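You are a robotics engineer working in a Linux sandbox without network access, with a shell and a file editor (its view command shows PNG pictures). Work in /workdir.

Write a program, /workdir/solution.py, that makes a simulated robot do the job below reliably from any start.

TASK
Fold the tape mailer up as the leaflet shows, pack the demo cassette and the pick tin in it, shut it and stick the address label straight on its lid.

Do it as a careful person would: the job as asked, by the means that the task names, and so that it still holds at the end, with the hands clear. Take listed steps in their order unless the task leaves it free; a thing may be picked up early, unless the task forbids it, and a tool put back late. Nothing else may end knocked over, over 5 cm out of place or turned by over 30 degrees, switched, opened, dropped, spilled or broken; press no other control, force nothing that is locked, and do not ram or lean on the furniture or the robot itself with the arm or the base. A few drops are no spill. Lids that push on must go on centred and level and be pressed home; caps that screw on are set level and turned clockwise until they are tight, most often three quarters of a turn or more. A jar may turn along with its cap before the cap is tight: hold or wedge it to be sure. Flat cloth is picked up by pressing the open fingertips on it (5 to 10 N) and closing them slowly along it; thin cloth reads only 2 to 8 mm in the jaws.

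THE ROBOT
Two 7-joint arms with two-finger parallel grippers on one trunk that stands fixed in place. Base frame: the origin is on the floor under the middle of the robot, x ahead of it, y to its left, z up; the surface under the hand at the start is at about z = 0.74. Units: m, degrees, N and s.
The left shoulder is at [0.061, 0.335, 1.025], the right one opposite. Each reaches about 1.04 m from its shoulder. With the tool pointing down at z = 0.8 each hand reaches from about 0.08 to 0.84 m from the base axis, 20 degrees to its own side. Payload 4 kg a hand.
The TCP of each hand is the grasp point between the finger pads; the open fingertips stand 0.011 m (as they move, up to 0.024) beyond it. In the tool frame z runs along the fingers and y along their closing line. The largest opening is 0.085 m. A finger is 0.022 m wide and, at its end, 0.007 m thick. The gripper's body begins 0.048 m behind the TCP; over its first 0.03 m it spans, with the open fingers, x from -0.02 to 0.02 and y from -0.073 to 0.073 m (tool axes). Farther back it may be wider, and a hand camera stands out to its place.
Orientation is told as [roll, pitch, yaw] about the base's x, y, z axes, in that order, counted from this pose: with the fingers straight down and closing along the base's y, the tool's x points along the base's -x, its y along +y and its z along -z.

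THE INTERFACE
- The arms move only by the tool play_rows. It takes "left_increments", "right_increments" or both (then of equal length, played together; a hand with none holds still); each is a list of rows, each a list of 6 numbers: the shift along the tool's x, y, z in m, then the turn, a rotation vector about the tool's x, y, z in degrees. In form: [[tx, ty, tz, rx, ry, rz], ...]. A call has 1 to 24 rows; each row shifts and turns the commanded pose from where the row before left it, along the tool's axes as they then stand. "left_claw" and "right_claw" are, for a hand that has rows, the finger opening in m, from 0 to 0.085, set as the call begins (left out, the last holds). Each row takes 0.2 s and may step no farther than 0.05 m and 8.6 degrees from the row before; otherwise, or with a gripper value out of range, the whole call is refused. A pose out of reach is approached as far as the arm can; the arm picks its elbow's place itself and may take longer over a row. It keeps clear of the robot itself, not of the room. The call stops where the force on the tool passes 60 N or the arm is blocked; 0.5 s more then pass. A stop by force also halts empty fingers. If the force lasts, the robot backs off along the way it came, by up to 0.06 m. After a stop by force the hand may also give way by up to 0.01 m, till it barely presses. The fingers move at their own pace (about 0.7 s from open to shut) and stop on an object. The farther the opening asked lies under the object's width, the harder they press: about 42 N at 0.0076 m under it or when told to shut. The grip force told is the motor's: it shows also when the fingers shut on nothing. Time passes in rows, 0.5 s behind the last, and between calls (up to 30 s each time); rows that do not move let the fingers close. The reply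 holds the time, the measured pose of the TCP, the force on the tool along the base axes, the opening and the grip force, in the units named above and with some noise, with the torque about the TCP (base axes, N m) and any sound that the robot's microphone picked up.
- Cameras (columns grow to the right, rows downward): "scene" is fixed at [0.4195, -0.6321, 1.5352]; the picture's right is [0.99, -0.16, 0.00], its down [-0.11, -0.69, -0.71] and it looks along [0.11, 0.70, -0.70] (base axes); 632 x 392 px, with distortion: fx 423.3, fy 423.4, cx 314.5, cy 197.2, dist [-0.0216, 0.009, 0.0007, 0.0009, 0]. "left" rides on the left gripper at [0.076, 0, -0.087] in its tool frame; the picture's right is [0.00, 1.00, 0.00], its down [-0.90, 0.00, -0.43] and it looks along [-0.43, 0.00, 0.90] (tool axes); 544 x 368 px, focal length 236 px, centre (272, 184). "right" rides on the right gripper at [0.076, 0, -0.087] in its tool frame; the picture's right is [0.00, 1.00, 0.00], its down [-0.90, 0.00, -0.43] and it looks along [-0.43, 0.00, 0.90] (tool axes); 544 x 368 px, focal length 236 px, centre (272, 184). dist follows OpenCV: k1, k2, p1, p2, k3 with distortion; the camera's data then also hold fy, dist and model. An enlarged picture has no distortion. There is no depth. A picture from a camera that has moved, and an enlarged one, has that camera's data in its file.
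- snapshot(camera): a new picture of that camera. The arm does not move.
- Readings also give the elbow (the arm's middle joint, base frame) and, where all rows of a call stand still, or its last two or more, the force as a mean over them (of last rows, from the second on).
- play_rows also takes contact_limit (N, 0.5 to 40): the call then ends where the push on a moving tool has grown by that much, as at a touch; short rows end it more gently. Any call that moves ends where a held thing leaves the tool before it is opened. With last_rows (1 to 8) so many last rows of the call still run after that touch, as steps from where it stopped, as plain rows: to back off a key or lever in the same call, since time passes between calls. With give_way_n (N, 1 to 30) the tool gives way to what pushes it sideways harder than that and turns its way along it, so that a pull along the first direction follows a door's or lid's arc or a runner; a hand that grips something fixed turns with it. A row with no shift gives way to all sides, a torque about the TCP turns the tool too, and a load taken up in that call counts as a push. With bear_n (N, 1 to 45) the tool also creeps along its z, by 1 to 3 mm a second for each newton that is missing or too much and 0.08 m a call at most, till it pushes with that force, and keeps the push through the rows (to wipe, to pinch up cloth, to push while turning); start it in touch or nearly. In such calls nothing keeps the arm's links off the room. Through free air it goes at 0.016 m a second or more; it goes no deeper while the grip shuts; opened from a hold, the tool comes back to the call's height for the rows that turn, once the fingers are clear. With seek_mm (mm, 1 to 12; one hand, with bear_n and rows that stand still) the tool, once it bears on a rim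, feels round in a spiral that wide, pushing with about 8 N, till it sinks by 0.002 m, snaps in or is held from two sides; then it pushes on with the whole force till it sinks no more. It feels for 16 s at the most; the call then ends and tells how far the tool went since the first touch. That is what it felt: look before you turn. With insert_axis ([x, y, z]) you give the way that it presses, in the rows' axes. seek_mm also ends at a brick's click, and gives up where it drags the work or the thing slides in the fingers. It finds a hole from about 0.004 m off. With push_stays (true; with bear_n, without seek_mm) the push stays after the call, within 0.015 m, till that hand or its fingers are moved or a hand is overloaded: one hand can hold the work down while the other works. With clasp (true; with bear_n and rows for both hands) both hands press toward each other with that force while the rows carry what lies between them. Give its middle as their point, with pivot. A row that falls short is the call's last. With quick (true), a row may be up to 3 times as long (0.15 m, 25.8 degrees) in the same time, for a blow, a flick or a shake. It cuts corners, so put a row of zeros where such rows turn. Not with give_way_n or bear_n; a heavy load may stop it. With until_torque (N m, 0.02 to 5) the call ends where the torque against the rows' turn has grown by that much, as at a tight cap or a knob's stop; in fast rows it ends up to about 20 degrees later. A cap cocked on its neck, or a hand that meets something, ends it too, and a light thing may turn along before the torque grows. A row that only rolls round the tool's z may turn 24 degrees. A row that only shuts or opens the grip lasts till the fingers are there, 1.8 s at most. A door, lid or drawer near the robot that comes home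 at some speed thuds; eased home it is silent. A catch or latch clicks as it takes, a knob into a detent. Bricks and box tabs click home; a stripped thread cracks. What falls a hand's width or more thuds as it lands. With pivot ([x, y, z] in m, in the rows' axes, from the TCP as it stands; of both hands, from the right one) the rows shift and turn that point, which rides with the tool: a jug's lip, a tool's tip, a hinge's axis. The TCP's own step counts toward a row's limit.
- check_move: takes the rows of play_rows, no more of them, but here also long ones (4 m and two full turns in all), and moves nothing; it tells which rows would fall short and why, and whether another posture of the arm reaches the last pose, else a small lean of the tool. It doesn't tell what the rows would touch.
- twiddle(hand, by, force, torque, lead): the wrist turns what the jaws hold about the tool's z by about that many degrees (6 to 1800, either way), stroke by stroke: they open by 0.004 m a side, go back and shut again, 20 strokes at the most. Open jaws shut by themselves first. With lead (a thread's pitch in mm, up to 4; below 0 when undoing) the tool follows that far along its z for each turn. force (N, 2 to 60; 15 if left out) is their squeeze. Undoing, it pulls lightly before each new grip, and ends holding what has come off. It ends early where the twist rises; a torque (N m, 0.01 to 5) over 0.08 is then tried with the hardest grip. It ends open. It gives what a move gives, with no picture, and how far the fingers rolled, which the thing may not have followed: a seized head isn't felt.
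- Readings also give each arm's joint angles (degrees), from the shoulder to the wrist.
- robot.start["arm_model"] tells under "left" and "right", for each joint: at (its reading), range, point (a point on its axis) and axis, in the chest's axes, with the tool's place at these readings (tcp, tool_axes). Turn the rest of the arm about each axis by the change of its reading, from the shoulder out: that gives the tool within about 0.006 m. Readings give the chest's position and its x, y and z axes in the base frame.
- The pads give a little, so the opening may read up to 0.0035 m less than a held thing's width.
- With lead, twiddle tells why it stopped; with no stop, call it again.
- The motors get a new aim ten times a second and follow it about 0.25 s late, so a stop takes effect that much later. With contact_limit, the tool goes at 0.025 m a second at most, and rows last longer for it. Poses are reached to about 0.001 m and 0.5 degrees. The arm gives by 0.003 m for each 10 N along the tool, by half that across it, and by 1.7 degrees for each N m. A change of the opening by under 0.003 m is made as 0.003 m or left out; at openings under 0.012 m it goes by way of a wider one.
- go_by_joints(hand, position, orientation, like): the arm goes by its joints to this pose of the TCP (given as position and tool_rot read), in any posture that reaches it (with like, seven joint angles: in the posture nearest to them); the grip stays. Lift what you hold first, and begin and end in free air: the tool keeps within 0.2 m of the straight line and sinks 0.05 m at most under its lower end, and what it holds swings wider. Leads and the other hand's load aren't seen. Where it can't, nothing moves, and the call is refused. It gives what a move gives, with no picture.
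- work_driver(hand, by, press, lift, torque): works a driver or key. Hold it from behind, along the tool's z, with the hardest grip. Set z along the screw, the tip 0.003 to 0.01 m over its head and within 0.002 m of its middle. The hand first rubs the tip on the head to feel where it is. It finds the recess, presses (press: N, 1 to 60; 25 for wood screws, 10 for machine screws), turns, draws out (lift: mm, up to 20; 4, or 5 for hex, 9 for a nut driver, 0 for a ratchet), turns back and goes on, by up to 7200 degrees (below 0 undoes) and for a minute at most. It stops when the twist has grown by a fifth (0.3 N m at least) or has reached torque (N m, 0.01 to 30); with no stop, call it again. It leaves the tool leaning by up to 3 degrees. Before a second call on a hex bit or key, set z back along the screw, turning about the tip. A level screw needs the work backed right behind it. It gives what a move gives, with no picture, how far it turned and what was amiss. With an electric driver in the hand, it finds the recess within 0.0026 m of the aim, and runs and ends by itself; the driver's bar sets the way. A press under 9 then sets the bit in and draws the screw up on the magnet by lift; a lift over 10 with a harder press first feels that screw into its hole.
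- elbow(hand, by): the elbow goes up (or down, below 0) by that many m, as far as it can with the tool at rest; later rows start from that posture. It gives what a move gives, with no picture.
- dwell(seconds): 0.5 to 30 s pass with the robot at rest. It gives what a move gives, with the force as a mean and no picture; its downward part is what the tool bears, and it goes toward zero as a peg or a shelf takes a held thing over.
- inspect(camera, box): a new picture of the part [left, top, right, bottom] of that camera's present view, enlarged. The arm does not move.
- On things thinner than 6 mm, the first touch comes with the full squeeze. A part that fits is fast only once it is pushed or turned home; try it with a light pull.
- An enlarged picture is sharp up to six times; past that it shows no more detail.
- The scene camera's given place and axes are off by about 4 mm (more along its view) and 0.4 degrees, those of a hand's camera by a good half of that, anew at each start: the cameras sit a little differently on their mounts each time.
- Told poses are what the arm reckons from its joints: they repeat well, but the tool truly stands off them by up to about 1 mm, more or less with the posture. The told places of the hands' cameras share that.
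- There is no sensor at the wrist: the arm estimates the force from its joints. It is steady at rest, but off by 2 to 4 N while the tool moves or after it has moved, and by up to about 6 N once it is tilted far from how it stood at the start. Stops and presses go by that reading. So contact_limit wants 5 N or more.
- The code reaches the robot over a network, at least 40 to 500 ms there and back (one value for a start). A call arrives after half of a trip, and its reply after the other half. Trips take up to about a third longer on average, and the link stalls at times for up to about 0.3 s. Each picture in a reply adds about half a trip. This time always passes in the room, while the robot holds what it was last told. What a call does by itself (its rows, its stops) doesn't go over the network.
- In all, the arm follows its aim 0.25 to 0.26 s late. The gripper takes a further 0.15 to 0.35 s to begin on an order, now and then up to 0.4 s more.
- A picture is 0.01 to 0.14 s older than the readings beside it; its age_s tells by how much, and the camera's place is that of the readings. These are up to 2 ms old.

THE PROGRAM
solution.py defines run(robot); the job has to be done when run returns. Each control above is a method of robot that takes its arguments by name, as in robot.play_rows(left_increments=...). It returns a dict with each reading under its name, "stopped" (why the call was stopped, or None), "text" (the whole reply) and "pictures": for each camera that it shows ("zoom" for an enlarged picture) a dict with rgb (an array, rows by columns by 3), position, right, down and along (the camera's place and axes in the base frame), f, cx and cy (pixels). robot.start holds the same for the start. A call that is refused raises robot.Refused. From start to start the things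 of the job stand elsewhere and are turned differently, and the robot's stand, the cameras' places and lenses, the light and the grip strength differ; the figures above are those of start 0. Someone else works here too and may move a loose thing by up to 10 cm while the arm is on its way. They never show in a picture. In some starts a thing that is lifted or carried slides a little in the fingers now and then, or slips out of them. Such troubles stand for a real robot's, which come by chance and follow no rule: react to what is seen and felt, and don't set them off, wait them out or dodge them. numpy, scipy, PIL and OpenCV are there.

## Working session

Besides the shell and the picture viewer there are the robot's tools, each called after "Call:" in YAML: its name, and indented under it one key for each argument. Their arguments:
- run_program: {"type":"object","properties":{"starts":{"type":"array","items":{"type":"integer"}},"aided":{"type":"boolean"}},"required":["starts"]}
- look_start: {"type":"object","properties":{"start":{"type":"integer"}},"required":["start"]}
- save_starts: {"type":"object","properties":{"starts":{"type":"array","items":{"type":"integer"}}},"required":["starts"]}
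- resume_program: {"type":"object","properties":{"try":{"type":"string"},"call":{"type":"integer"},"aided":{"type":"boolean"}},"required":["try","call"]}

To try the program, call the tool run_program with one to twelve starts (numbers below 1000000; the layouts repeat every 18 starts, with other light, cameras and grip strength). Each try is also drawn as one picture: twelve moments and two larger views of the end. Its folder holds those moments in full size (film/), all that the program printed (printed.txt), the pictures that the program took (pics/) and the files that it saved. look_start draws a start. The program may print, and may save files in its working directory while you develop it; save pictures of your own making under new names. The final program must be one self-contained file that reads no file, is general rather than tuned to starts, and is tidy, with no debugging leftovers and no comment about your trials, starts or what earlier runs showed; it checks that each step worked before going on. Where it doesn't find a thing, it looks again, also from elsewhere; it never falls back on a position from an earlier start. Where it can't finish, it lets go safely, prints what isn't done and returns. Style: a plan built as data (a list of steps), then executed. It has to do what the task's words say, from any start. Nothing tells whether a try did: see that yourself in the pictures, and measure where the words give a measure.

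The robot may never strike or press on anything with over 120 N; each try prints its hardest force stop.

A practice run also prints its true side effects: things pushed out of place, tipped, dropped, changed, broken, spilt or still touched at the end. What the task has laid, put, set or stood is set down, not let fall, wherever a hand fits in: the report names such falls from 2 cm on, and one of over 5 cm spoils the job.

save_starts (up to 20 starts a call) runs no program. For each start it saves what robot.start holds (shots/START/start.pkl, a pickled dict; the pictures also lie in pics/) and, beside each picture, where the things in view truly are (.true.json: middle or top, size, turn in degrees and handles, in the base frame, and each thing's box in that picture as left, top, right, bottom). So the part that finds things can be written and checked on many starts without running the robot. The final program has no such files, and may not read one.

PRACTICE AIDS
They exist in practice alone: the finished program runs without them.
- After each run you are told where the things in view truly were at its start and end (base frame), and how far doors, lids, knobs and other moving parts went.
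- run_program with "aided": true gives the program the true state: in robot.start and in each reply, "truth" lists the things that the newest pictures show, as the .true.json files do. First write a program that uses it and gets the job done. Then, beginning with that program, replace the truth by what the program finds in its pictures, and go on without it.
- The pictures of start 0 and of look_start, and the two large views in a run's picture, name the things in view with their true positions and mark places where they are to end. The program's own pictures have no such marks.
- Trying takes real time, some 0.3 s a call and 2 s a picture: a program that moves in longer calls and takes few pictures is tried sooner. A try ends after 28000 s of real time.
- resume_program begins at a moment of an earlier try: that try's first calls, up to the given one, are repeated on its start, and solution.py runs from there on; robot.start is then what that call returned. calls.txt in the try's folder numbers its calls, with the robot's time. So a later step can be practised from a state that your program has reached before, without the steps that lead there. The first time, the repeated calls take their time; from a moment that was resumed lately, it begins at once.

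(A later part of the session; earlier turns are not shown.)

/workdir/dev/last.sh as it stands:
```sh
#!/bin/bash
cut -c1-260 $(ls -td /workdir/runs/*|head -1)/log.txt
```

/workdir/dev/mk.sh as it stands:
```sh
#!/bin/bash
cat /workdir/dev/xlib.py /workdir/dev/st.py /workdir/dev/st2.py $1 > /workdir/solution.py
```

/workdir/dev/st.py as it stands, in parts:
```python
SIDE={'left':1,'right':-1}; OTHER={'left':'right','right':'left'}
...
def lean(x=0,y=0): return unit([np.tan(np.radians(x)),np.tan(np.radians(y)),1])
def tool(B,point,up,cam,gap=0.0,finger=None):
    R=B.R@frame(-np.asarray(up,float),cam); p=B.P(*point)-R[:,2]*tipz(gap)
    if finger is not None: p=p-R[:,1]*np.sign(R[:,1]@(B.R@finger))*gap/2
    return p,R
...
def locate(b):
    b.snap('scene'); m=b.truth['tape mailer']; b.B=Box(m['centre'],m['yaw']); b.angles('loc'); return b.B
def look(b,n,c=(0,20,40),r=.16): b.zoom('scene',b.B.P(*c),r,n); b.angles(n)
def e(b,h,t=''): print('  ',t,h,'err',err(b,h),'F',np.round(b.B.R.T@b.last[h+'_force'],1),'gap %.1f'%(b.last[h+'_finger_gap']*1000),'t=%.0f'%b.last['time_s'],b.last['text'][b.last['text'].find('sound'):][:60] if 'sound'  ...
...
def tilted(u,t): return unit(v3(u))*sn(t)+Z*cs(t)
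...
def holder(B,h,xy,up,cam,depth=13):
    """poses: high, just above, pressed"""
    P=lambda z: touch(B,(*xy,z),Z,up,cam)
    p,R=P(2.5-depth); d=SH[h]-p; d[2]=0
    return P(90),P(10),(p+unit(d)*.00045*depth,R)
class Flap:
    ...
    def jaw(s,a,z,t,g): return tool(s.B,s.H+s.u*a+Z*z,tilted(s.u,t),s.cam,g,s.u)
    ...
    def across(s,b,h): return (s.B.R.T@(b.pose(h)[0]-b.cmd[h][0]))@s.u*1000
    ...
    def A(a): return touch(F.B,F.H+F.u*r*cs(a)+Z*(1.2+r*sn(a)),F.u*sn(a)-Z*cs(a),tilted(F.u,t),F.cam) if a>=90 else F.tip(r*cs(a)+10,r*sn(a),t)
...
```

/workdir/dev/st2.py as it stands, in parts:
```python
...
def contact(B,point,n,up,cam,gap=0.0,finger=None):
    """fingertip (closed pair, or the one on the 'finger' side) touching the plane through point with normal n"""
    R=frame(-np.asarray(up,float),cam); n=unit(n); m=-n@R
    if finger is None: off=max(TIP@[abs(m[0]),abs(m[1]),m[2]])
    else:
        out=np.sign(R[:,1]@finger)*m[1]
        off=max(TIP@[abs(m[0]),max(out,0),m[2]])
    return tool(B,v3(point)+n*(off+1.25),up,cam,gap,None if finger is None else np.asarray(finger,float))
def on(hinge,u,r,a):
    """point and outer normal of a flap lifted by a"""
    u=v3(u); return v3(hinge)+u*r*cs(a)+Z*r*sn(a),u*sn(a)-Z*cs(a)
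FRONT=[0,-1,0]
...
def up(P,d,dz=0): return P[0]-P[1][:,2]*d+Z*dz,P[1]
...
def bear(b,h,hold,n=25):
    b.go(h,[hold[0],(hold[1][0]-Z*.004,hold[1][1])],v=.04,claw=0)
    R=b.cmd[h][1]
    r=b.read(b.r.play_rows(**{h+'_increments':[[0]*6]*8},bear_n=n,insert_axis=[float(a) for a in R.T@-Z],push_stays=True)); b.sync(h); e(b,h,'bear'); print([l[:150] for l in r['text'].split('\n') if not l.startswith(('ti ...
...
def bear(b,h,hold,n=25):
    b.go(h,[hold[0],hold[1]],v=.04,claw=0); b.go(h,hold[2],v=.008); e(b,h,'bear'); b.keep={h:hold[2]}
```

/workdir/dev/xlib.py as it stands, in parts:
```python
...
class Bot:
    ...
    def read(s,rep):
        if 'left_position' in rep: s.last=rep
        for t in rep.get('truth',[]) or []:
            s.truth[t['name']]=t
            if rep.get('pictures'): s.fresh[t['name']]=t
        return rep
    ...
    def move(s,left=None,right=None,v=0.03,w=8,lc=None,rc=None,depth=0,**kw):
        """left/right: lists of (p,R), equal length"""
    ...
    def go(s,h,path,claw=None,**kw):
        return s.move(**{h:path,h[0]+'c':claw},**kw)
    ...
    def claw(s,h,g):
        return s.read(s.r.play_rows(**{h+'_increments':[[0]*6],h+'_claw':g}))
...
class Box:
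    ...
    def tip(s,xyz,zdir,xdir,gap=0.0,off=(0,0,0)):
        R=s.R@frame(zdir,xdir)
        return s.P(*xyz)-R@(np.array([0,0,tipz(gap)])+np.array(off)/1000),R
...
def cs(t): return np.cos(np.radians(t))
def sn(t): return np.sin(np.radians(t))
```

Call:
resume_program:
  try: "040_start9"
  call: 40
  aided: true

```text
start 9: the program crashed; ended at 102 s after 24 calls; force stops 0; side effects: post box is still touched; picture: runs/043_start9/film.png
truly, at the start (base frame, m): tape mailer middle [0.494, 0.085, 0.741], turned 153.0 degrees; demo cassette middle [0.575, 0.369, 0.786], turned 9.0 degrees; tape mailer inside top [0.492, 0.082, 0.743], turned 153.0 degrees; pick tin middle [0.587, 0.3, 0.76], turned 9.0 degrees; address label middle [0.46, -0.27, 0.816], turned -75.0 degrees; order board middle [0.58, 0.339, 0.751], turned 9.0 degrees; tape mailer right front ear middle [0.438, 0.198, 0.741], turned to -0.0 degrees (shut 90.0, open 0.0); tape mailer front wall middle [0.529, 0.153, 0.741], turned to 0.0 degrees (shut 90.0, open 0.0); tape mailer lid middle [0.426, -0.05, 0.741], turned to -0.0 degrees (shut 90.0, open 0.0); tape mailer left lid wing middle [0.507, -0.091, 0.741], turned to 0.0 degrees (shut 90.0, open 0.0); tape mailer tuck flap middle [0.393, -0.113, 0.741], turned to -0.0 degrees (shut 90.0, open 0.0); tape mailer left front ear middle [0.618, 0.107, 0.741], turned to -0.0 degrees (shut 90.0, open 0.0); label feeder middle [0.513, -0.256, 0.777], turned -75.0 degrees; tape mailer back wall middle [0.46, 0.017, 0.741], turned to -0.0 degrees (shut 90.0, open 0.0); tape mailer right outer wall middle [0.395, 0.136, 0.741], turned to -0.0 degrees (shut 90.0, open 0.0); tape mailer left back ear middle [0.55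, -0.027, 0.741], turned to 0.0 degrees (shut 90.0, open 0.0)
truly, at the end (base frame, m): tape mailer middle [0.53, 0.039, 0.741], turned 91.0 degrees; demo cassette middle [0.575, 0.369, 0.786], turned 9.0 degrees; tape mailer inside top [0.526, 0.038, 0.743], turned 91.0 degrees; pick tin middle [0.587, 0.3, 0.76], turned 9.0 degrees; address label middle [0.46, -0.27, 0.816], turned -75.0 degrees; tape mailer front wall middle [0.581, 0.039, 0.769], turned to 86.0 degrees (shut 90.0, open 0.0); tape mailer right front ear middle [0.582, 0.14, 0.767], turned to -7.2 degrees (shut 90.0, open 0.0); tape mailer right outer wall middle [0.528, 0.15, 0.742], turned to 0.9 degrees (shut 90.0, open 0.0); tape mailer back wall middle [0.453, 0.038, 0.741], turned to -0.0 degrees (shut 90.0, open 0.0); tape mailer right wall top middle [0.528, 0.18, 0.742], turned to -0.0 degrees (shut 90.0, open 0.0); tape mailer right back ear middle [0.454, 0.139, 0.742], turned to 0.3 degrees (shut 90.0, open 0.0); tape mailer left front ear middle [0.585, -0.062, 0.767], turned to -7.2 degrees (shut 90.0, open 0.0); tape mailer left outer wall middle [0.531, -0.072, 0.742], turned to 0.0 degrees (shut 90.0, open 0.0); tape mailer right inner wall middle [0.528, 0.21, 0.743], turned to -0.0 degrees (shut 90.0, open 0.0); tape mailer left back ear middle [0.456, -0.064, 0.742], turned to 0.2 degrees (shut 90.0, open 0.0); tape mailer lid middle [0.385, 0.037, 0.766], turned to 31.5 degrees (shut 90.0, open 0.0)
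truly, parts that move: tape mailer right front ear turns from 90 (shut) to 0 (open) degrees: -0 at the start, -7.2 to -0 on the way, -7.2 at the end; tape mailer front wall turns from 90 (shut) to 0 (open) degrees: 0 at the start, 0 to 86.2 on the way, 86 at the end; tape mailer lid turns from 90 (shut) to 0 (open) degrees: -0 at the start, -0 to 68.9 on the way, 31.5 at the end; tape mailer left lid wing turns from 90 (shut) to 0 (open) degrees: 0 at the start, 0 to 0.2 on the way, 0.2 at the end; tape mailer tuck flap turns from 90 (shut) to 0 (open) degrees: -0 at the start, -1.4 to 119.9 on the way, 64.9 at the end; tape mailer left front ear turns from 90 (shut) to 0 (open) degrees: -0 at the start, -7.2 to -0 on the way, -7.2 at the end; tape mailer back wall turns from 90 (shut) to 0 (open) degrees: -0 at the start, -0 to 0.2 on the way, -0 at the end; tape mailer right outer wall turns from 90 (shut) to 0 (open) degrees: -0 at the start, -0 to 0.9 on the way, 0.9 at the end
Traceback (most recent call last):
  File "solution.py", line 334, in run
    b=Bot(robot); B=locate(b); h='left'; o='right'; hold=back_wall(b); need(b,'back wall',80); B=locate(b)
                                                                       ~~~~^^^^^^^^^^^^^^^^^^
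  File "solution.py", line 292, in need
    if t and not lo<=t['now']<=hi: raise Exception(part)
                                   ^^^^^^^^^^^^^^^^^^^^^
Exception: back wall
```

```bash
cd /workdir/dev; ./last.sh | sed 's/-frontear=-[0-9]* //; s/-backear=-[0-9]* //' | cut -c1-200
```

```text
loc front=86 +frontear=-7 [0.527, 0.038, 0.742] 90.0
   bear left err [-1.9 -3.4 10. ] F [-1.2 -0.2 16.1] gap 0.0 t=75 
loc front=86 +frontear=-7 [0.527, 0.038, 0.741] 90.0
   in right err [1.5 2.5 0. ] F [-0.4  4.3  1.3] gap 40.7 t=78 
f front=86 lid=61 +frontear=-7 tuckflap=58 [0.53, 0.039, 0.741] 91.0
   deep right err [ 0.6 -0.3  1.2] F [0.5 1.8 2.8] gap 14.8 t=84 
   pinch right err [ 0.4 -0.8  0.8] F [1.  1.1 2.3] gap 0.0 t=86 
g front=86 lid=57 +frontear=-7 tuckflap=120 [0.53, 0.039, 0.741] 91.0
loc front=86 lid=57 +frontear=-7 tuckflap=120 [0.53, 0.039, 0.741] 91.0
   90 right err [ 0.1 -1.1  0.6] F [-1.2 -0.2 -0.2] gap 0.0 t=89 
h front=86 lid=32 +frontear=-7 [0.53, 0.039, 0.741] 91.0
   146 right err [-0.2 -1.6  0.5] F [-0.9  0.3 -0.5] gap 0.0 t=91 
   146 right err [-0.2 -1.3  0.8] F [-0.8  0.1 -0.6] gap 0.0 t=96 
i front=86 lid=32 +frontear=-7 [0.53, 0.039, 0.741] 91.0
j front=86 lid=32 +frontear=-7 [0.53, 0.039, 0.741] 91.0
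    left err [-1.5 -4.   9.9] F [-0.  -1.2 16.6] gap 0.0 t=101 
need front=86 lid=32 +frontear=-7 [0.53, 0.039, 0.741] 91.0
```

```bash
cd /workdir/dev
cat >> st2.py <<'E'
def flip(b,h,F,g=.03,t=9,i=5):
    L=F.L
    b.go(h,[F.jaw(L+7,60,t,g),F.jaw(L+7,9,t,g)],claw=g,v=.045)
    b.go(h,F.jaw(L+7,-.7,t,g),v=.006); b.go(h,F.jaw(L-i,-.5,t,g),v=.004); e(b,h,'in')
    shift=float(np.clip(F.across(b,h)-i+1.8,-3,3))
    J=lambda q,i,dz=1:F.jaw(shift+L*cs(q)-i,L*sn(q)-dz,t,g)
    b.go(h,[J(q,i) for q in(4,8,14,22,30,38,45)]+[J(52,i,2),J(60,i-1,5),J(70,3,10),J(80,1,21)])
def back_wall(b,h='right'):
    o=OTHER[h]; s=SIDE[h]; B=b.B; cam=[s,0,0]; u=np.array([0,1.,0]); x=15*s
    hold=holder(B,o,(-40*s,140),lean(-35*s,-10),FRONT); F=Flap(B,(x,199),(0,1),48.6,cam)
    b.move(**{o:[tool(B,(-100*s,20,150),lean(-35*s,-10),FRONT),hold[0]],h:[F.jaw(-60,150,9,.03),F.jaw(55,100,9,.03)],o[0]+'c':0,h[0]+'c':.03},v=.045)
    bear(b,o,hold); B=locate(b); flip(b,h,Flap(B,(x,199),(0,1),48.6,cam)); look(b,'f',(0,150,30),.12)
    G=lambda a,p,r=150:tool(B,(x,49+r*cs(a)+25*cs(p),1.2+r*sn(a)+25*sn(p)),tilted(u,90-p),cam)
    b.go(h,G(0,80)); b.claw(h,0); e(b,h,'pinch')
    h2=holder(B,o,(-115*s,-24),lean(-45*s,0),FRONT)
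    b.go(o,[hold[1],up(hold[1],0,.03),up(h2[1],0,.03)],v=.045); b.go(o,h2[1]); b.go(o,h2[2],v=.008); b.keep={o:h2[2]}; e(b,o,'hold'); B=locate(b)
    b.go(h,[G(a,80+max(0,a-60)*.5,150.5) for a in(4,8,14,22,30,40,50,60,70,80,90,100,110,120)]); e(b,h,'120'); look(b,'g',(0,30,70),.17)
    b.go(h,[G(a,80+max(0,a-60)*.5) for a in(105,90,75,65)]); b.go(h,[G(65,82)]*2+[up(G(65,82),.05)],claw=.04)
    F=Flap(B,(0,49),(0,1),198.6,cam); A=lambda r,a:contact(B,*on((0,49,1.2),u,r,a),tilted(u,12),cam) if a>=100 else F.tip(r*cs(a)+12,r*sn(a),np.interp(a,[50,90],[18,12]))
    b.go(h,[F.tip(140,205,15),F.tip(140,205,15),F.tip(135,150,18),F.tip(125,108,18)],claw=0); look(b,'h',(0,50,70),.17); B=b.B
    P=[A(138,a) for a in(55,66,78,90,100,110,118)]+[A(120,124),A(95,128),A(70,130),A(46,132),A(46,142),A(46,152)]
    b.go(h,P); e(b,h,'back'); b.read(b.r.dwell(seconds=4)); look(b,'i',(0,20,70),.15)
    b.go(h,P[-2:3:-1]+[A(138,90),F.tip(45,140,12),F.tip(55,230,12)]); look(b,'j',(0,50,70),.15); e(b,o)
    return h2
E
./mk.sh e32.py
```

```text
(no output)
```

Call:
resume_program:
  try: "040_start9"
  call: 40
  aided: true

```text
start 9: the program crashed; ended at 118 s after 28 calls; force stops 0; side effects: post box right side is still touched; picture: runs/044_start9/film.png
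truly, at the start (base frame, m): tape mailer middle [0.494, 0.085, 0.741], turned 153.0 degrees; demo cassette middle [0.575, 0.369, 0.786], turned 9.0 degrees; tape mailer inside top [0.492, 0.082, 0.743], turned 153.0 degrees; pick tin middle [0.587, 0.3, 0.76], turned 9.0 degrees; address label middle [0.46, -0.27, 0.816], turned -75.0 degrees; order board middle [0.58, 0.339, 0.751], turned 9.0 degrees; tape mailer right front ear middle [0.438, 0.198, 0.741], turned to -0.0 degrees (shut 90.0, open 0.0); tape mailer front wall middle [0.529, 0.153, 0.741], turned to 0.0 degrees (shut 90.0, open 0.0); tape mailer lid middle [0.426, -0.05, 0.741], turned to -0.0 degrees (shut 90.0, open 0.0); tape mailer left lid wing middle [0.507, -0.091, 0.741], turned to 0.0 degrees (shut 90.0, open 0.0); tape mailer tuck flap middle [0.393, -0.113, 0.741], turned to -0.0 degrees (shut 90.0, open 0.0); tape mailer left front ear middle [0.618, 0.107, 0.741], turned to -0.0 degrees (shut 90.0, open 0.0); label feeder middle [0.513, -0.256, 0.777], turned -75.0 degrees; tape mailer back wall middle [0.46, 0.017, 0.741], turned to -0.0 degrees (shut 90.0, open 0.0); tape mailer right outer wall middle [0.395, 0.136, 0.741], turned to -0.0 degrees (shut 90.0, open 0.0); tape mailer left back ear middle [0.55, -0.027, 0.741], turned to 0.0 degrees (shut 90.0, open 0.0)
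truly, at the end (base frame, m): tape mailer middle [0.527, 0.04, 0.742], turned 91.0 degrees; demo cassette middle [0.575, 0.369, 0.786], turned 9.0 degrees; tape mailer inside top [0.523, 0.04, 0.743], turned 91.0 degrees; address label middle [0.46, -0.27, 0.816], turned -75.0 degrees; tape mailer right wall top middle [0.525, 0.182, 0.741], turned to 1.0 degrees (shut 90.0, open 0.0); tape mailer right outer wall middle [0.526, 0.151, 0.741], turned to -0.1 degrees (shut 90.0, open 0.0); tape mailer right front ear middle [0.579, 0.141, 0.767], turned to -7.2 degrees (shut 90.0, open 0.0); tape mailer right inner wall middle [0.525, 0.211, 0.742], turned to -0.0 degrees (shut 90.0, open 0.0); tape mailer right back ear middle [0.451, 0.14, 0.742], turned to 0.3 degrees (shut 90.0, open 0.0); tape mailer front wall middle [0.578, 0.04, 0.769], turned to 86.1 degrees (shut 90.0, open 0.0); tape mailer back wall middle [0.451, 0.039, 0.742], turned to -0.0 degrees (shut 90.0, open 0.0); order board middle [0.58, 0.339, 0.751], turned 9.0 degrees; tape mailer right lid wing middle [0.374, 0.13, 0.742], turned to 0.3 degrees (shut 90.0, open 0.0); tape mailer lid middle [0.376, 0.038, 0.742], turned to -0.0 degrees (shut 90.0, open 0.0); tape mailer left front ear middle [0.582, -0.061, 0.767], turned to -7.2 degrees (shut 90.0, open 0.0); tape mailer left outer wall middle [0.529, -0.071, 0.742], turned to 0.0 degrees (shut 90.0, open 0.0)
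truly, parts that move: tape mailer right front ear turns from 90 (shut) to 0 (open) degrees: -0 at the start, -7.2 to -0 on the way, -7.2 at the end; tape mailer front wall turns from 90 (shut) to 0 (open) degrees: 0 at the start, 0 to 86.2 on the way, 86.1 at the end; tape mailer lid turns from 90 (shut) to 0 (open) degrees: -0 at the start, -0 to 0.1 on the way, -0 at the end; tape mailer left lid wing turns from 90 (shut) to 0 (open) degrees: 0 at the start, 0 to 0.2 on the way, 0.2 at the end; tape mailer tuck flap turns from 90 (shut) to 0 (open) degrees: -0 at the start, -0 to 0.1 on the way, 0.1 at the end; tape mailer left front ear turns from 90 (shut) to 0 (open) degrees: -0 at the start, -7.2 to -0 on the way, -7.2 at the end; tape mailer back wall turns from 90 (shut) to 0 (open) degrees: -0 at the start, -0 to -0 on the way, -0 at the end; tape mailer right outer wall turns from 90 (shut) to 0 (open) degrees: -0 at the start, -0.1 to -0 on the way, -0.1 at the end
Traceback (most recent call last):
  File "solution.py", line 358, in run
    b=Bot(robot); B=locate(b); h='left'; o='right'; hold=back_wall(b); need(b,'back wall',80); B=locate(b)
                                                                       ~~~~^^^^^^^^^^^^^^^^^^
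  File "solution.py", line 292, in need
    if t and not lo<=t['now']<=hi: raise Exception(part)
                                   ^^^^^^^^^^^^^^^^^^^^^
Exception: back wall
```

```bash
cd /workdir/dev; ./last.sh | sed 's/-frontear=-[0-9]* //; s/-backear=-[0-9]* //' | cut -c1-200
```

```text
loc front=86 +frontear=-7 [0.527, 0.038, 0.742] 90.0
   bear left err [-2.5 -2.7  9.9] F [-2.4 -0.3 25.4] gap 0.0 t=75 
loc front=86 [0.527, 0.038, 0.742] 90.0
   in right err [0.9 3.  0.3] F [0.4 5.9 0.5] gap 30.8 t=80 
f front=86 [0.528, 0.039, 0.742] 91.0
   pinch right err [ 0.6 -0.5  0.9] F [-1.5 -1.2 -0.6] gap 0.0 t=85 
   hold left err [-1.1 -4.  11.6] F [ 1.1 -1.1 21.5] gap 0.0 t=90 
loc front=86 +frontear=-7 [0.527, 0.04, 0.742] 91.0
   120 right err [-0.8  0.9  0.3] F [-1.6 -0.2 -0.6] gap 0.0 t=98 
g front=86 +frontear=-7 [0.527, 0.04, 0.742] 91.0
h front=86 +frontear=-7 [0.527, 0.04, 0.742] 91.0
   back right err [-0.  -0.2  0.9] F [ 0.1 -0.5 -0.8] gap 0.0 t=109 
i front=86 +frontear=-7 [0.527, 0.04, 0.742] 91.0
j front=86 +frontear=-7 [0.527, 0.04, 0.742] 91.0
    left err [-1.1 -3.8 11.5] F [ 1.4 -0.7 21.8] gap 0.0 t=118 
need front=86 +frontear=-7 [0.527, 0.04, 0.742] 91.0
```

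```bash
cd /workdir/dev; ls; cat xlib.py; cat st.py
```

```text
blank_ortho.npy
c1.py
c2.py
col.py
e1.py
e10.py
e11.py
e12.py
e13.py
e14.py
e15.py
e16.py
e17.py
e18.py
e19.py
e2.py
e20.py
e21.py
e22.py
e23.py
e24.py
e25.py
e26.py
e27.py
e28.py
e29.py
e3.py
e30.py
e31.py
e32.py
e4.py
e5.py
e6.py
e7.py
e8.py
e9.py
feas.py
hd.py
last.sh
mk.sh
mont.py
ortho.py
st.py
st2.py
xlib.py
import numpy as np, cv2, time
from PIL import Image
from scipy.spatial.transform import Rotation as Rot
_log=open('log.txt','w'); _T0=time.time()
def print(*a): _log.write(' '.join(str(x) for x in a)+'\n'); _log.flush()
R0=np.diag([-1.,1.,-1.])
def unit(v):
    v=np.asarray(v,float); return v/np.linalg.norm(v)
def rot(axis,deg): return Rot.from_rotvec(unit(axis)*np.radians(deg)).as_matrix()
def Rz(a): return rot([0,0,1],a)
def frame(z,x):
    z=unit(z); x=unit(np.asarray(x,float)-z*np.dot(x,z)); return np.column_stack([x,np.cross(z,x),z])
def tipz(gap):
    g=np.clip(gap,0,0.085)
    return float(np.interp(g,[0,.02,.04,.06,.075,.085],[.024,.0235,.0218,.0185,.0145,.011]))
class Bot:
    def __init__(s,robot):
        s.r=robot; s.last=robot.start; s.cmd={}; s.n=0; s.truth={}; s.fresh={}
        s.read(robot.start); s.sc=robot.start.get('pictures',{}).get('scene')
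        if s.sc is None: s.sc=s.snap('scene')
        if 'left_position' not in robot.start: s.read(robot.dwell(seconds=.5))
        for h in ('left','right'): s.sync(h)
    def read(s,rep):
        if 'left_position' in rep: s.last=rep
        for t in rep.get('truth',[]) or []:
            s.truth[t['name']]=t
            if rep.get('pictures'): s.fresh[t['name']]=t
        return rep
    def pose(s,h):
        return np.array(s.last[h+'_position'],float), Rot.from_euler('xyz',s.last[h+'_tool_rot'],degrees=True).as_matrix()@R0
    def sync(s,h): s.cmd[h]=s.pose(h)
    def st(s,tag='',q=False):
        L=s.last
        print(tag,'t=%.0f/%.0f'%(L['time_s'],time.time()-_T0),*['| %s %s F%s g%.1f'%(h[0],np.round(s.B.loc(*s.pose(h),L[h+'_finger_gap']),1) if hasattr(s,'B') else L[h+'_position'],L[h+'_force'],L[h+'_finger_gap']*1000)+(' q%s'%[round(a) for a in L[h+'_joint angles']] if q else '') for h in('left','right')])
    def move(s,left=None,right=None,v=0.03,w=8,lc=None,rc=None,depth=0,**kw):
        """left/right: lists of (p,R), equal length"""
        paths={h:(p if isinstance(p,list) else [p]) for h,p in(('left',left),('right',right)) if p is not None}
        if depth==0 and hasattr(s,'keep'): s.keep={h:P for h,P in s.keep.items() if h not in paths or paths[h][-1] is P}
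        n=len(next(iter(paths.values()))); rows={h:[] for h in paths}; poses={h:[] for h in paths}
        cur={h:s.cmd[h] for h in paths}
        for i in range(n):
            k=1
            for h in paths:
                p,R=paths[h][i]
                k=max(k,int(np.ceil(max(np.linalg.norm(p-cur[h][0])/v,np.degrees(Rot.from_matrix(cur[h][1].T@R).magnitude())/w)-1e-6)))
            for h in paths:
                p0,Ra=cur[h]; p,R=paths[h][i]; rv=Rot.from_matrix(Ra.T@R).as_rotvec(); pp,Rp=p0,Ra
                for j in range(1,k+1):
                    pj=p0+(p-p0)*j/k; Rj=Ra@Rot.from_rotvec(rv*j/k).as_matrix()
                    rows[h].append([*map(float,Rp.T@(pj-pp)),*map(float,np.degrees(rv/k))]); poses[h].append((pj,Rj)); pp,Rp=pj,Rj
                cur[h]=(np.array(p,float),R)
        N=len(next(iter(rows.values())))
        for a in range(0,N,24):
            args={h+'_increments':rows[h][a:a+24] for h in rows}
            if lc is not None: args['left_claw']=lc
            if rc is not None: args['right_claw']=rc
            rep=s.read(s.r.play_rows(**args,**kw))
            for h in rows: s.cmd[h]=poses[h][min(a+24,N)-1]
            for l in rep['text'].split('\n'):
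                if not l.startswith(('stops so far','time_s','left_','right_','chest','left joints','right joints')): print('TEXT',l[:200])
            if 'out of reach' in rep['text']: s.st('SHORT',q=1); raise Exception('short')
            if rep['stopped'] or 'bear_n' in kw:
                if rep['stopped'] and 'passed its limit' in rep['stopped']: raise Exception('force')
                if rep['stopped'] and 'held thing' in rep['stopped'] and depth<3:
                    k=a+int(rep['stopped'].split('row ')[1].split()[0])-1
                    for h in rows: s.sync(h)
                    for h,P in getattr(s,'keep',{}).items():
                        if h not in rows: s.sync(h); s.move(**{h:P},v=.008)
                    return s.move(**{h:poses[h][min(k,N-1):] for h in rows},v=min(v*1.3,.048),w=max(w,8.5),lc=lc,rc=rc,depth=depth+1,**kw)
                for h in rows: s.sync(h)
                if rep['stopped']: break
        return rep
    def go(s,h,path,claw=None,**kw):
        return s.move(**{h:path,h[0]+'c':claw},**kw)
    def check(s,h,path,tag=''):
        p0,Ra=s.cmd[h]; rows=[]
        for p,R in path: rows.append([*map(float,Ra.T@(p-p0)),*map(float,np.degrees(Rot.from_matrix(Ra.T@R).as_rotvec()))]); p0,Ra=p,R
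        t=s.r.check_move(**{h+'_increments':rows})['text']; print('CHECK',tag,t[:250].replace('\n',' | '))
    def claw(s,h,g):
        return s.read(s.r.play_rows(**{h+'_increments':[[0]*6],h+'_claw':g}))
    def snap(s,cam,name=None):
        p=s.read(s.r.snapshot(camera=cam))['pictures'][cam]
        if name: Image.fromarray(p['rgb']).save(name+'.png')
        return p
    def zoom(s,cam,centre,radius,name=None):
        p=s.sc if cam=='scene' else s.snap(cam)
        d=np.asarray(centre)-p['position']; z=d@p['along']; u=p['cx']+p['f']*(d@p['right'])/z; v=p['cy']+p['f']*(d@p['down'])/z; r=radius*p['f']/z
        H,W=p['rgb'].shape[:2]
        box=[int(max(0,u-r*1.5)),int(max(0,v-r)),int(min(W,u+r*1.5)),int(min(H,v+r))]
        q=s.read(s.r.inspect(camera=cam,box=box))['pictures']['zoom']
        if name: Image.fromarray(q['rgb']).save(name+'.png')
        return q
    def angles(s,tag=''):
        print(tag,' '.join('%s=%.0f'%(n[12:].replace('right ','+').replace('left ','-').replace(' wall','').replace(' ',''),t['now']) for n,t in sorted(s.fresh.items()) if 'now' in t and abs(t['now'])>1.4), s.fresh.get('tape mailer',{}).get('centre'),s.fresh.get('tape mailer',{}).get('yaw')); s.fresh={}
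class Box:
    def __init__(s,c,yaw,z=0.74): s.o=np.array([c[0],c[1],z]); s.R=Rz(yaw)
    def P(s,x,y,z): return s.o+s.R@np.array([x,y,z])/1000
    def loc(s,p,R,gap=0): return s.R.T@(p+R[:,2]*tipz(gap)-s.o)*1000
    def tip(s,xyz,zdir,xdir,gap=0.0,off=(0,0,0)):
        R=s.R@frame(zdir,xdir)
        return s.P(*xyz)-R@(np.array([0,0,tipz(gap)])+np.array(off)/1000),R
class Kin:
    def __init__(s,m,chest=(0,0,1.0247)):
        s.at=np.array(m['at']); s.rng=np.array(m['range']); s.pt=np.array(m['point'])+chest; s.ax=np.array([unit(a) for a in m['axis']])
        s.tcp=np.array(m['tcp'])+chest; s.R=Rot.from_matrix(np.array(m['tool_axes']).T).as_matrix()
    def fk(s,q):
        Rs=Rot.from_rotvec(s.ax*np.radians(q-s.at)[:,None]).as_matrix()
        R=np.eye(3); t=np.zeros(3); P=[];A=[]
        for i in range(7):
            P.append(R@s.pt[i]+t); A.append(R@s.ax[i])
            t=t+R@(s.pt[i]-Rs[i]@s.pt[i]); R=R@Rs[i]
        return R@s.tcp+t,R@s.R,np.array(P),np.array(A)
    def ik(s,p,R,q0,centre=0.0,it=60):
        q=np.array(q0,float); mid=s.rng.mean(1); half=(s.rng[:,1]-s.rng[:,0])/2
        for i in range(it):
            pc,Rc,P,A=s.fk(q)
            e=np.r_[p-pc,.3*Rot.from_matrix(R@Rc.T).as_rotvec()]
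            if np.abs(e).max()<1e-4 and (centre==0 or i>25): break
            J=np.vstack([np.cross(A,pc-P).T,.3*A.T]); Ji=J.T@np.linalg.inv(J@J.T+1e-4*np.eye(6))
            dq=Ji@e
            if centre and i<it-10: dq+=(np.eye(7)-Ji@J)@(-centre*((q-mid)/half)**5)
            dq*=min(1,.3/max(np.abs(dq).max(),1e-9))
            q=np.clip(q+np.degrees(dq),s.rng[:,0],s.rng[:,1])
        return q,np.abs(e).max()
HOME={'left':[0,30,0,80,0,70,0],'right':[0,30,0,80,0,70,0]}
def eul(R): return [float(a) for a in Rot.from_matrix(R@R0.T).as_euler('xyz',degrees=True)]
def jgo(b,h,pose,like=None):
    kw={} if like is None else {'like':[float(a) for a in like]}
    b.read(b.r.go_by_joints(hand=h,position=[float(a) for a in pose[0]],orientation=eul(pose[1]),**kw)); b.sync(h); b.go(h,pose)
np.set_printoptions(suppress=True)
def about(pose,point,axis,deg):
    Q=rot(axis,deg); return point+Q@(pose[0]-point),Q@pose[1]
def err(b,h): return np.round(b.B.R.T@(b.pose(h)[0]-b.cmd[h][0])*1000,1)
def cs(t): return np.cos(np.radians(t))
def sn(t): return np.sin(np.radians(t))
SIDE={'left':1,'right':-1}; OTHER={'left':'right','right':'left'}
DOWN=np.diag([1.,-1.,-1.])
def lean(x=0,y=0): return unit([np.tan(np.radians(x)),np.tan(np.radians(y)),1])
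def tool(B,point,up,cam,gap=0.0,finger=None):
    R=B.R@frame(-np.asarray(up,float),cam); p=B.P(*point)-R[:,2]*tipz(gap)
    if finger is not None: p=p-R[:,1]*np.sign(R[:,1]@(B.R@finger))*gap/2
    return p,R
def upright(p,az): return np.array(p,float),Rz(az)@DOWN
def locate(b):
    b.snap('scene'); m=b.truth['tape mailer']; b.B=Box(m['centre'],m['yaw']); b.angles('loc'); return b.B
def look(b,n,c=(0,20,40),r=.16): b.zoom('scene',b.B.P(*c),r,n); b.angles(n)
def e(b,h,t=''): print('  ',t,h,'err',err(b,h),'F',np.round(b.B.R.T@b.last[h+'_force'],1),'gap %.1f'%(b.last[h+'_finger_gap']*1000),'t=%.0f'%b.last['time_s'],b.last['text'][b.last['text'].find('sound'):][:60] if 'sound' in b.last['text'] else '')
def unwind(b,az):
    paths={}
    for h in SIDE:
        a0=-SIDE[h]*180*np.sign(b.last[h+'_joint angles'][6]); p0=b.cmd[h][0]; p1=np.array([.45,SIDE[h]*.33,1.0])
        paths[h]=[upright(p0+(p1-p0)*k/4,a0+(az[h]-a0)*k/4) for k in range(1,5)]
    b.move(**paths,v=.045,w=8.5); b.st('unwound',q=1)
def drag(b,h,path,az0):
    x,y,a0=path[0]; z=.7425+tipz(.085)
    b.go(h,[upright([x,y,.85],az0),upright([x,y,z+.012],az0)],v=.045,claw=.085)
    b.go(h,upright([x,y,z-.007],az0),v=.008); e(b,h,'press')
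    b.go(h,[upright([x,y,z-.007],az0+a-a0) for x,y,a in path[1:]],v=.015,w=6); e(b,h,'dragged')
    x,y,a=path[-1]
    b.go(h,[upright([x,y,z+.01],az0+a-a0)],v=.01)
def arc(hinge,r,t): return np.array([hinge[0]+r*cs(t),hinge[1]+r*sn(t)])
Z=np.array([0,0,1.])
SH={'left':np.array([.061,.335,1.025]),'right':np.array([.061,-.335,1.025])}
def v3(a): return np.array([*a,0.][:3],float)
def tilted(u,t): return unit(v3(u))*sn(t)+Z*cs(t)
def touch(B,point,n,up,cam):
    R=frame(-np.asarray(up,float),cam); n=np.asarray(n,float)
    return tool(B,v3(point)+n*(11*abs(n@R[:,0])+6.5*abs(n@R[:,1])),up,cam)
def holder(B,h,xy,up,cam,depth=13):
    """poses: high, just above, pressed"""
    P=lambda z: touch(B,(*xy,z),Z,up,cam)
    p,R=P(2.5-depth); d=SH[h]-p; d[2]=0
    return P(90),P(10),(p+unit(d)*.00045*depth,R)
class Flap:
    def __init__(s,B,hinge,u,L,cam): s.B,s.H,s.u,s.L,s.cam=B,v3(hinge),v3(u),L,cam
    def jaw(s,a,z,t,g): return tool(s.B,s.H+s.u*a+Z*z,tilted(s.u,t),s.cam,g,s.u)
    def tip(s,a,z,t): return tool(s.B,s.H+s.u*a+Z*z,tilted(s.u,t),s.cam)
    def across(s,b,h): return (s.B.R.T@(b.pose(h)[0]-b.cmd[h][0]))@s.u*1000
def lift(b,h,F,hold,upto=70,g=.04,t=8):
    o=OTHER[h]; L=F.L
    b.move(**{h:[F.jaw(L+7,90,t,g),F.jaw(L+7,9,t,g)],o:list(hold[:2]),h[0]+'c':g,o[0]+'c':0},v=.045); 
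    b.move(**{h:F.jaw(L+7,-.7,t,g),o:hold[2]},v=.006); e(b,o,'hold'); e(b,h,'down')
    b.go(h,F.jaw(L-5,-.7,t,g),v=.003); e(b,h,'in')
    d=F.across(b,h); shift=float(np.clip(d-3.7,-3,3))
    path=[]
    for a in [2,4,7,10,14,18,24,30]+list(range(40,upto+1,10)):
        i=np.interp(a,[0,30,60],[5,4,1.5]); dz=np.interp(a,[30,90],[3,5])
        path.append(F.jaw(shift+L*cs(a)-i-(dz-3)*sn(t),2.3+L*sn(a)-dz,t,g))
    b.go(h,path); e(b,h,'lifted')
def overfold(b,h,F,upto,t=15,g=.04,rest=30):
    L=F.L; r=L-13
    b.go(h,[F.jaw(L+14,L*sn(rest)+6,8,g),F.jaw(L+14,L*sn(rest)+32,8,g)],v=.03)
    b.go(h,[F.tip(L+22,L*sn(rest)+32,t),F.tip(L+22,L*sn(rest)+32,t),F.tip(L+22,L*sn(rest)+25,t),F.tip(L+20,13,t)],claw=0,v=.02)
    def A(a): return touch(F.B,F.H+F.u*r*cs(a)+Z*(1.2+r*sn(a)),F.u*sn(a)-Z*cs(a),tilted(F.u,t),F.cam) if a>=90 else F.tip(r*cs(a)+10,r*sn(a),t)
    angles=[*range(35,upto,12),upto]
    b.go(h,[A(a) for a in angles]); e(b,h,'over')
    return [A(a) for a in angles[::-2] if a>70]+[F.tip(28,r+4,t),F.tip(28,L+20,t)]
def unhold(b,h,hold,path=()):
    path=list(path); n=max(2,len(path))
    b.move(**{h:[hold[1]]+[hold[0]]*(n-1),**({OTHER[h]:path} if path else {})},v=.045)
def away(B,h,y=0): return tool(B,(SIDE[h]*170,y,170),lean(SIDE[h]*20,0),[0,-1,0])
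```

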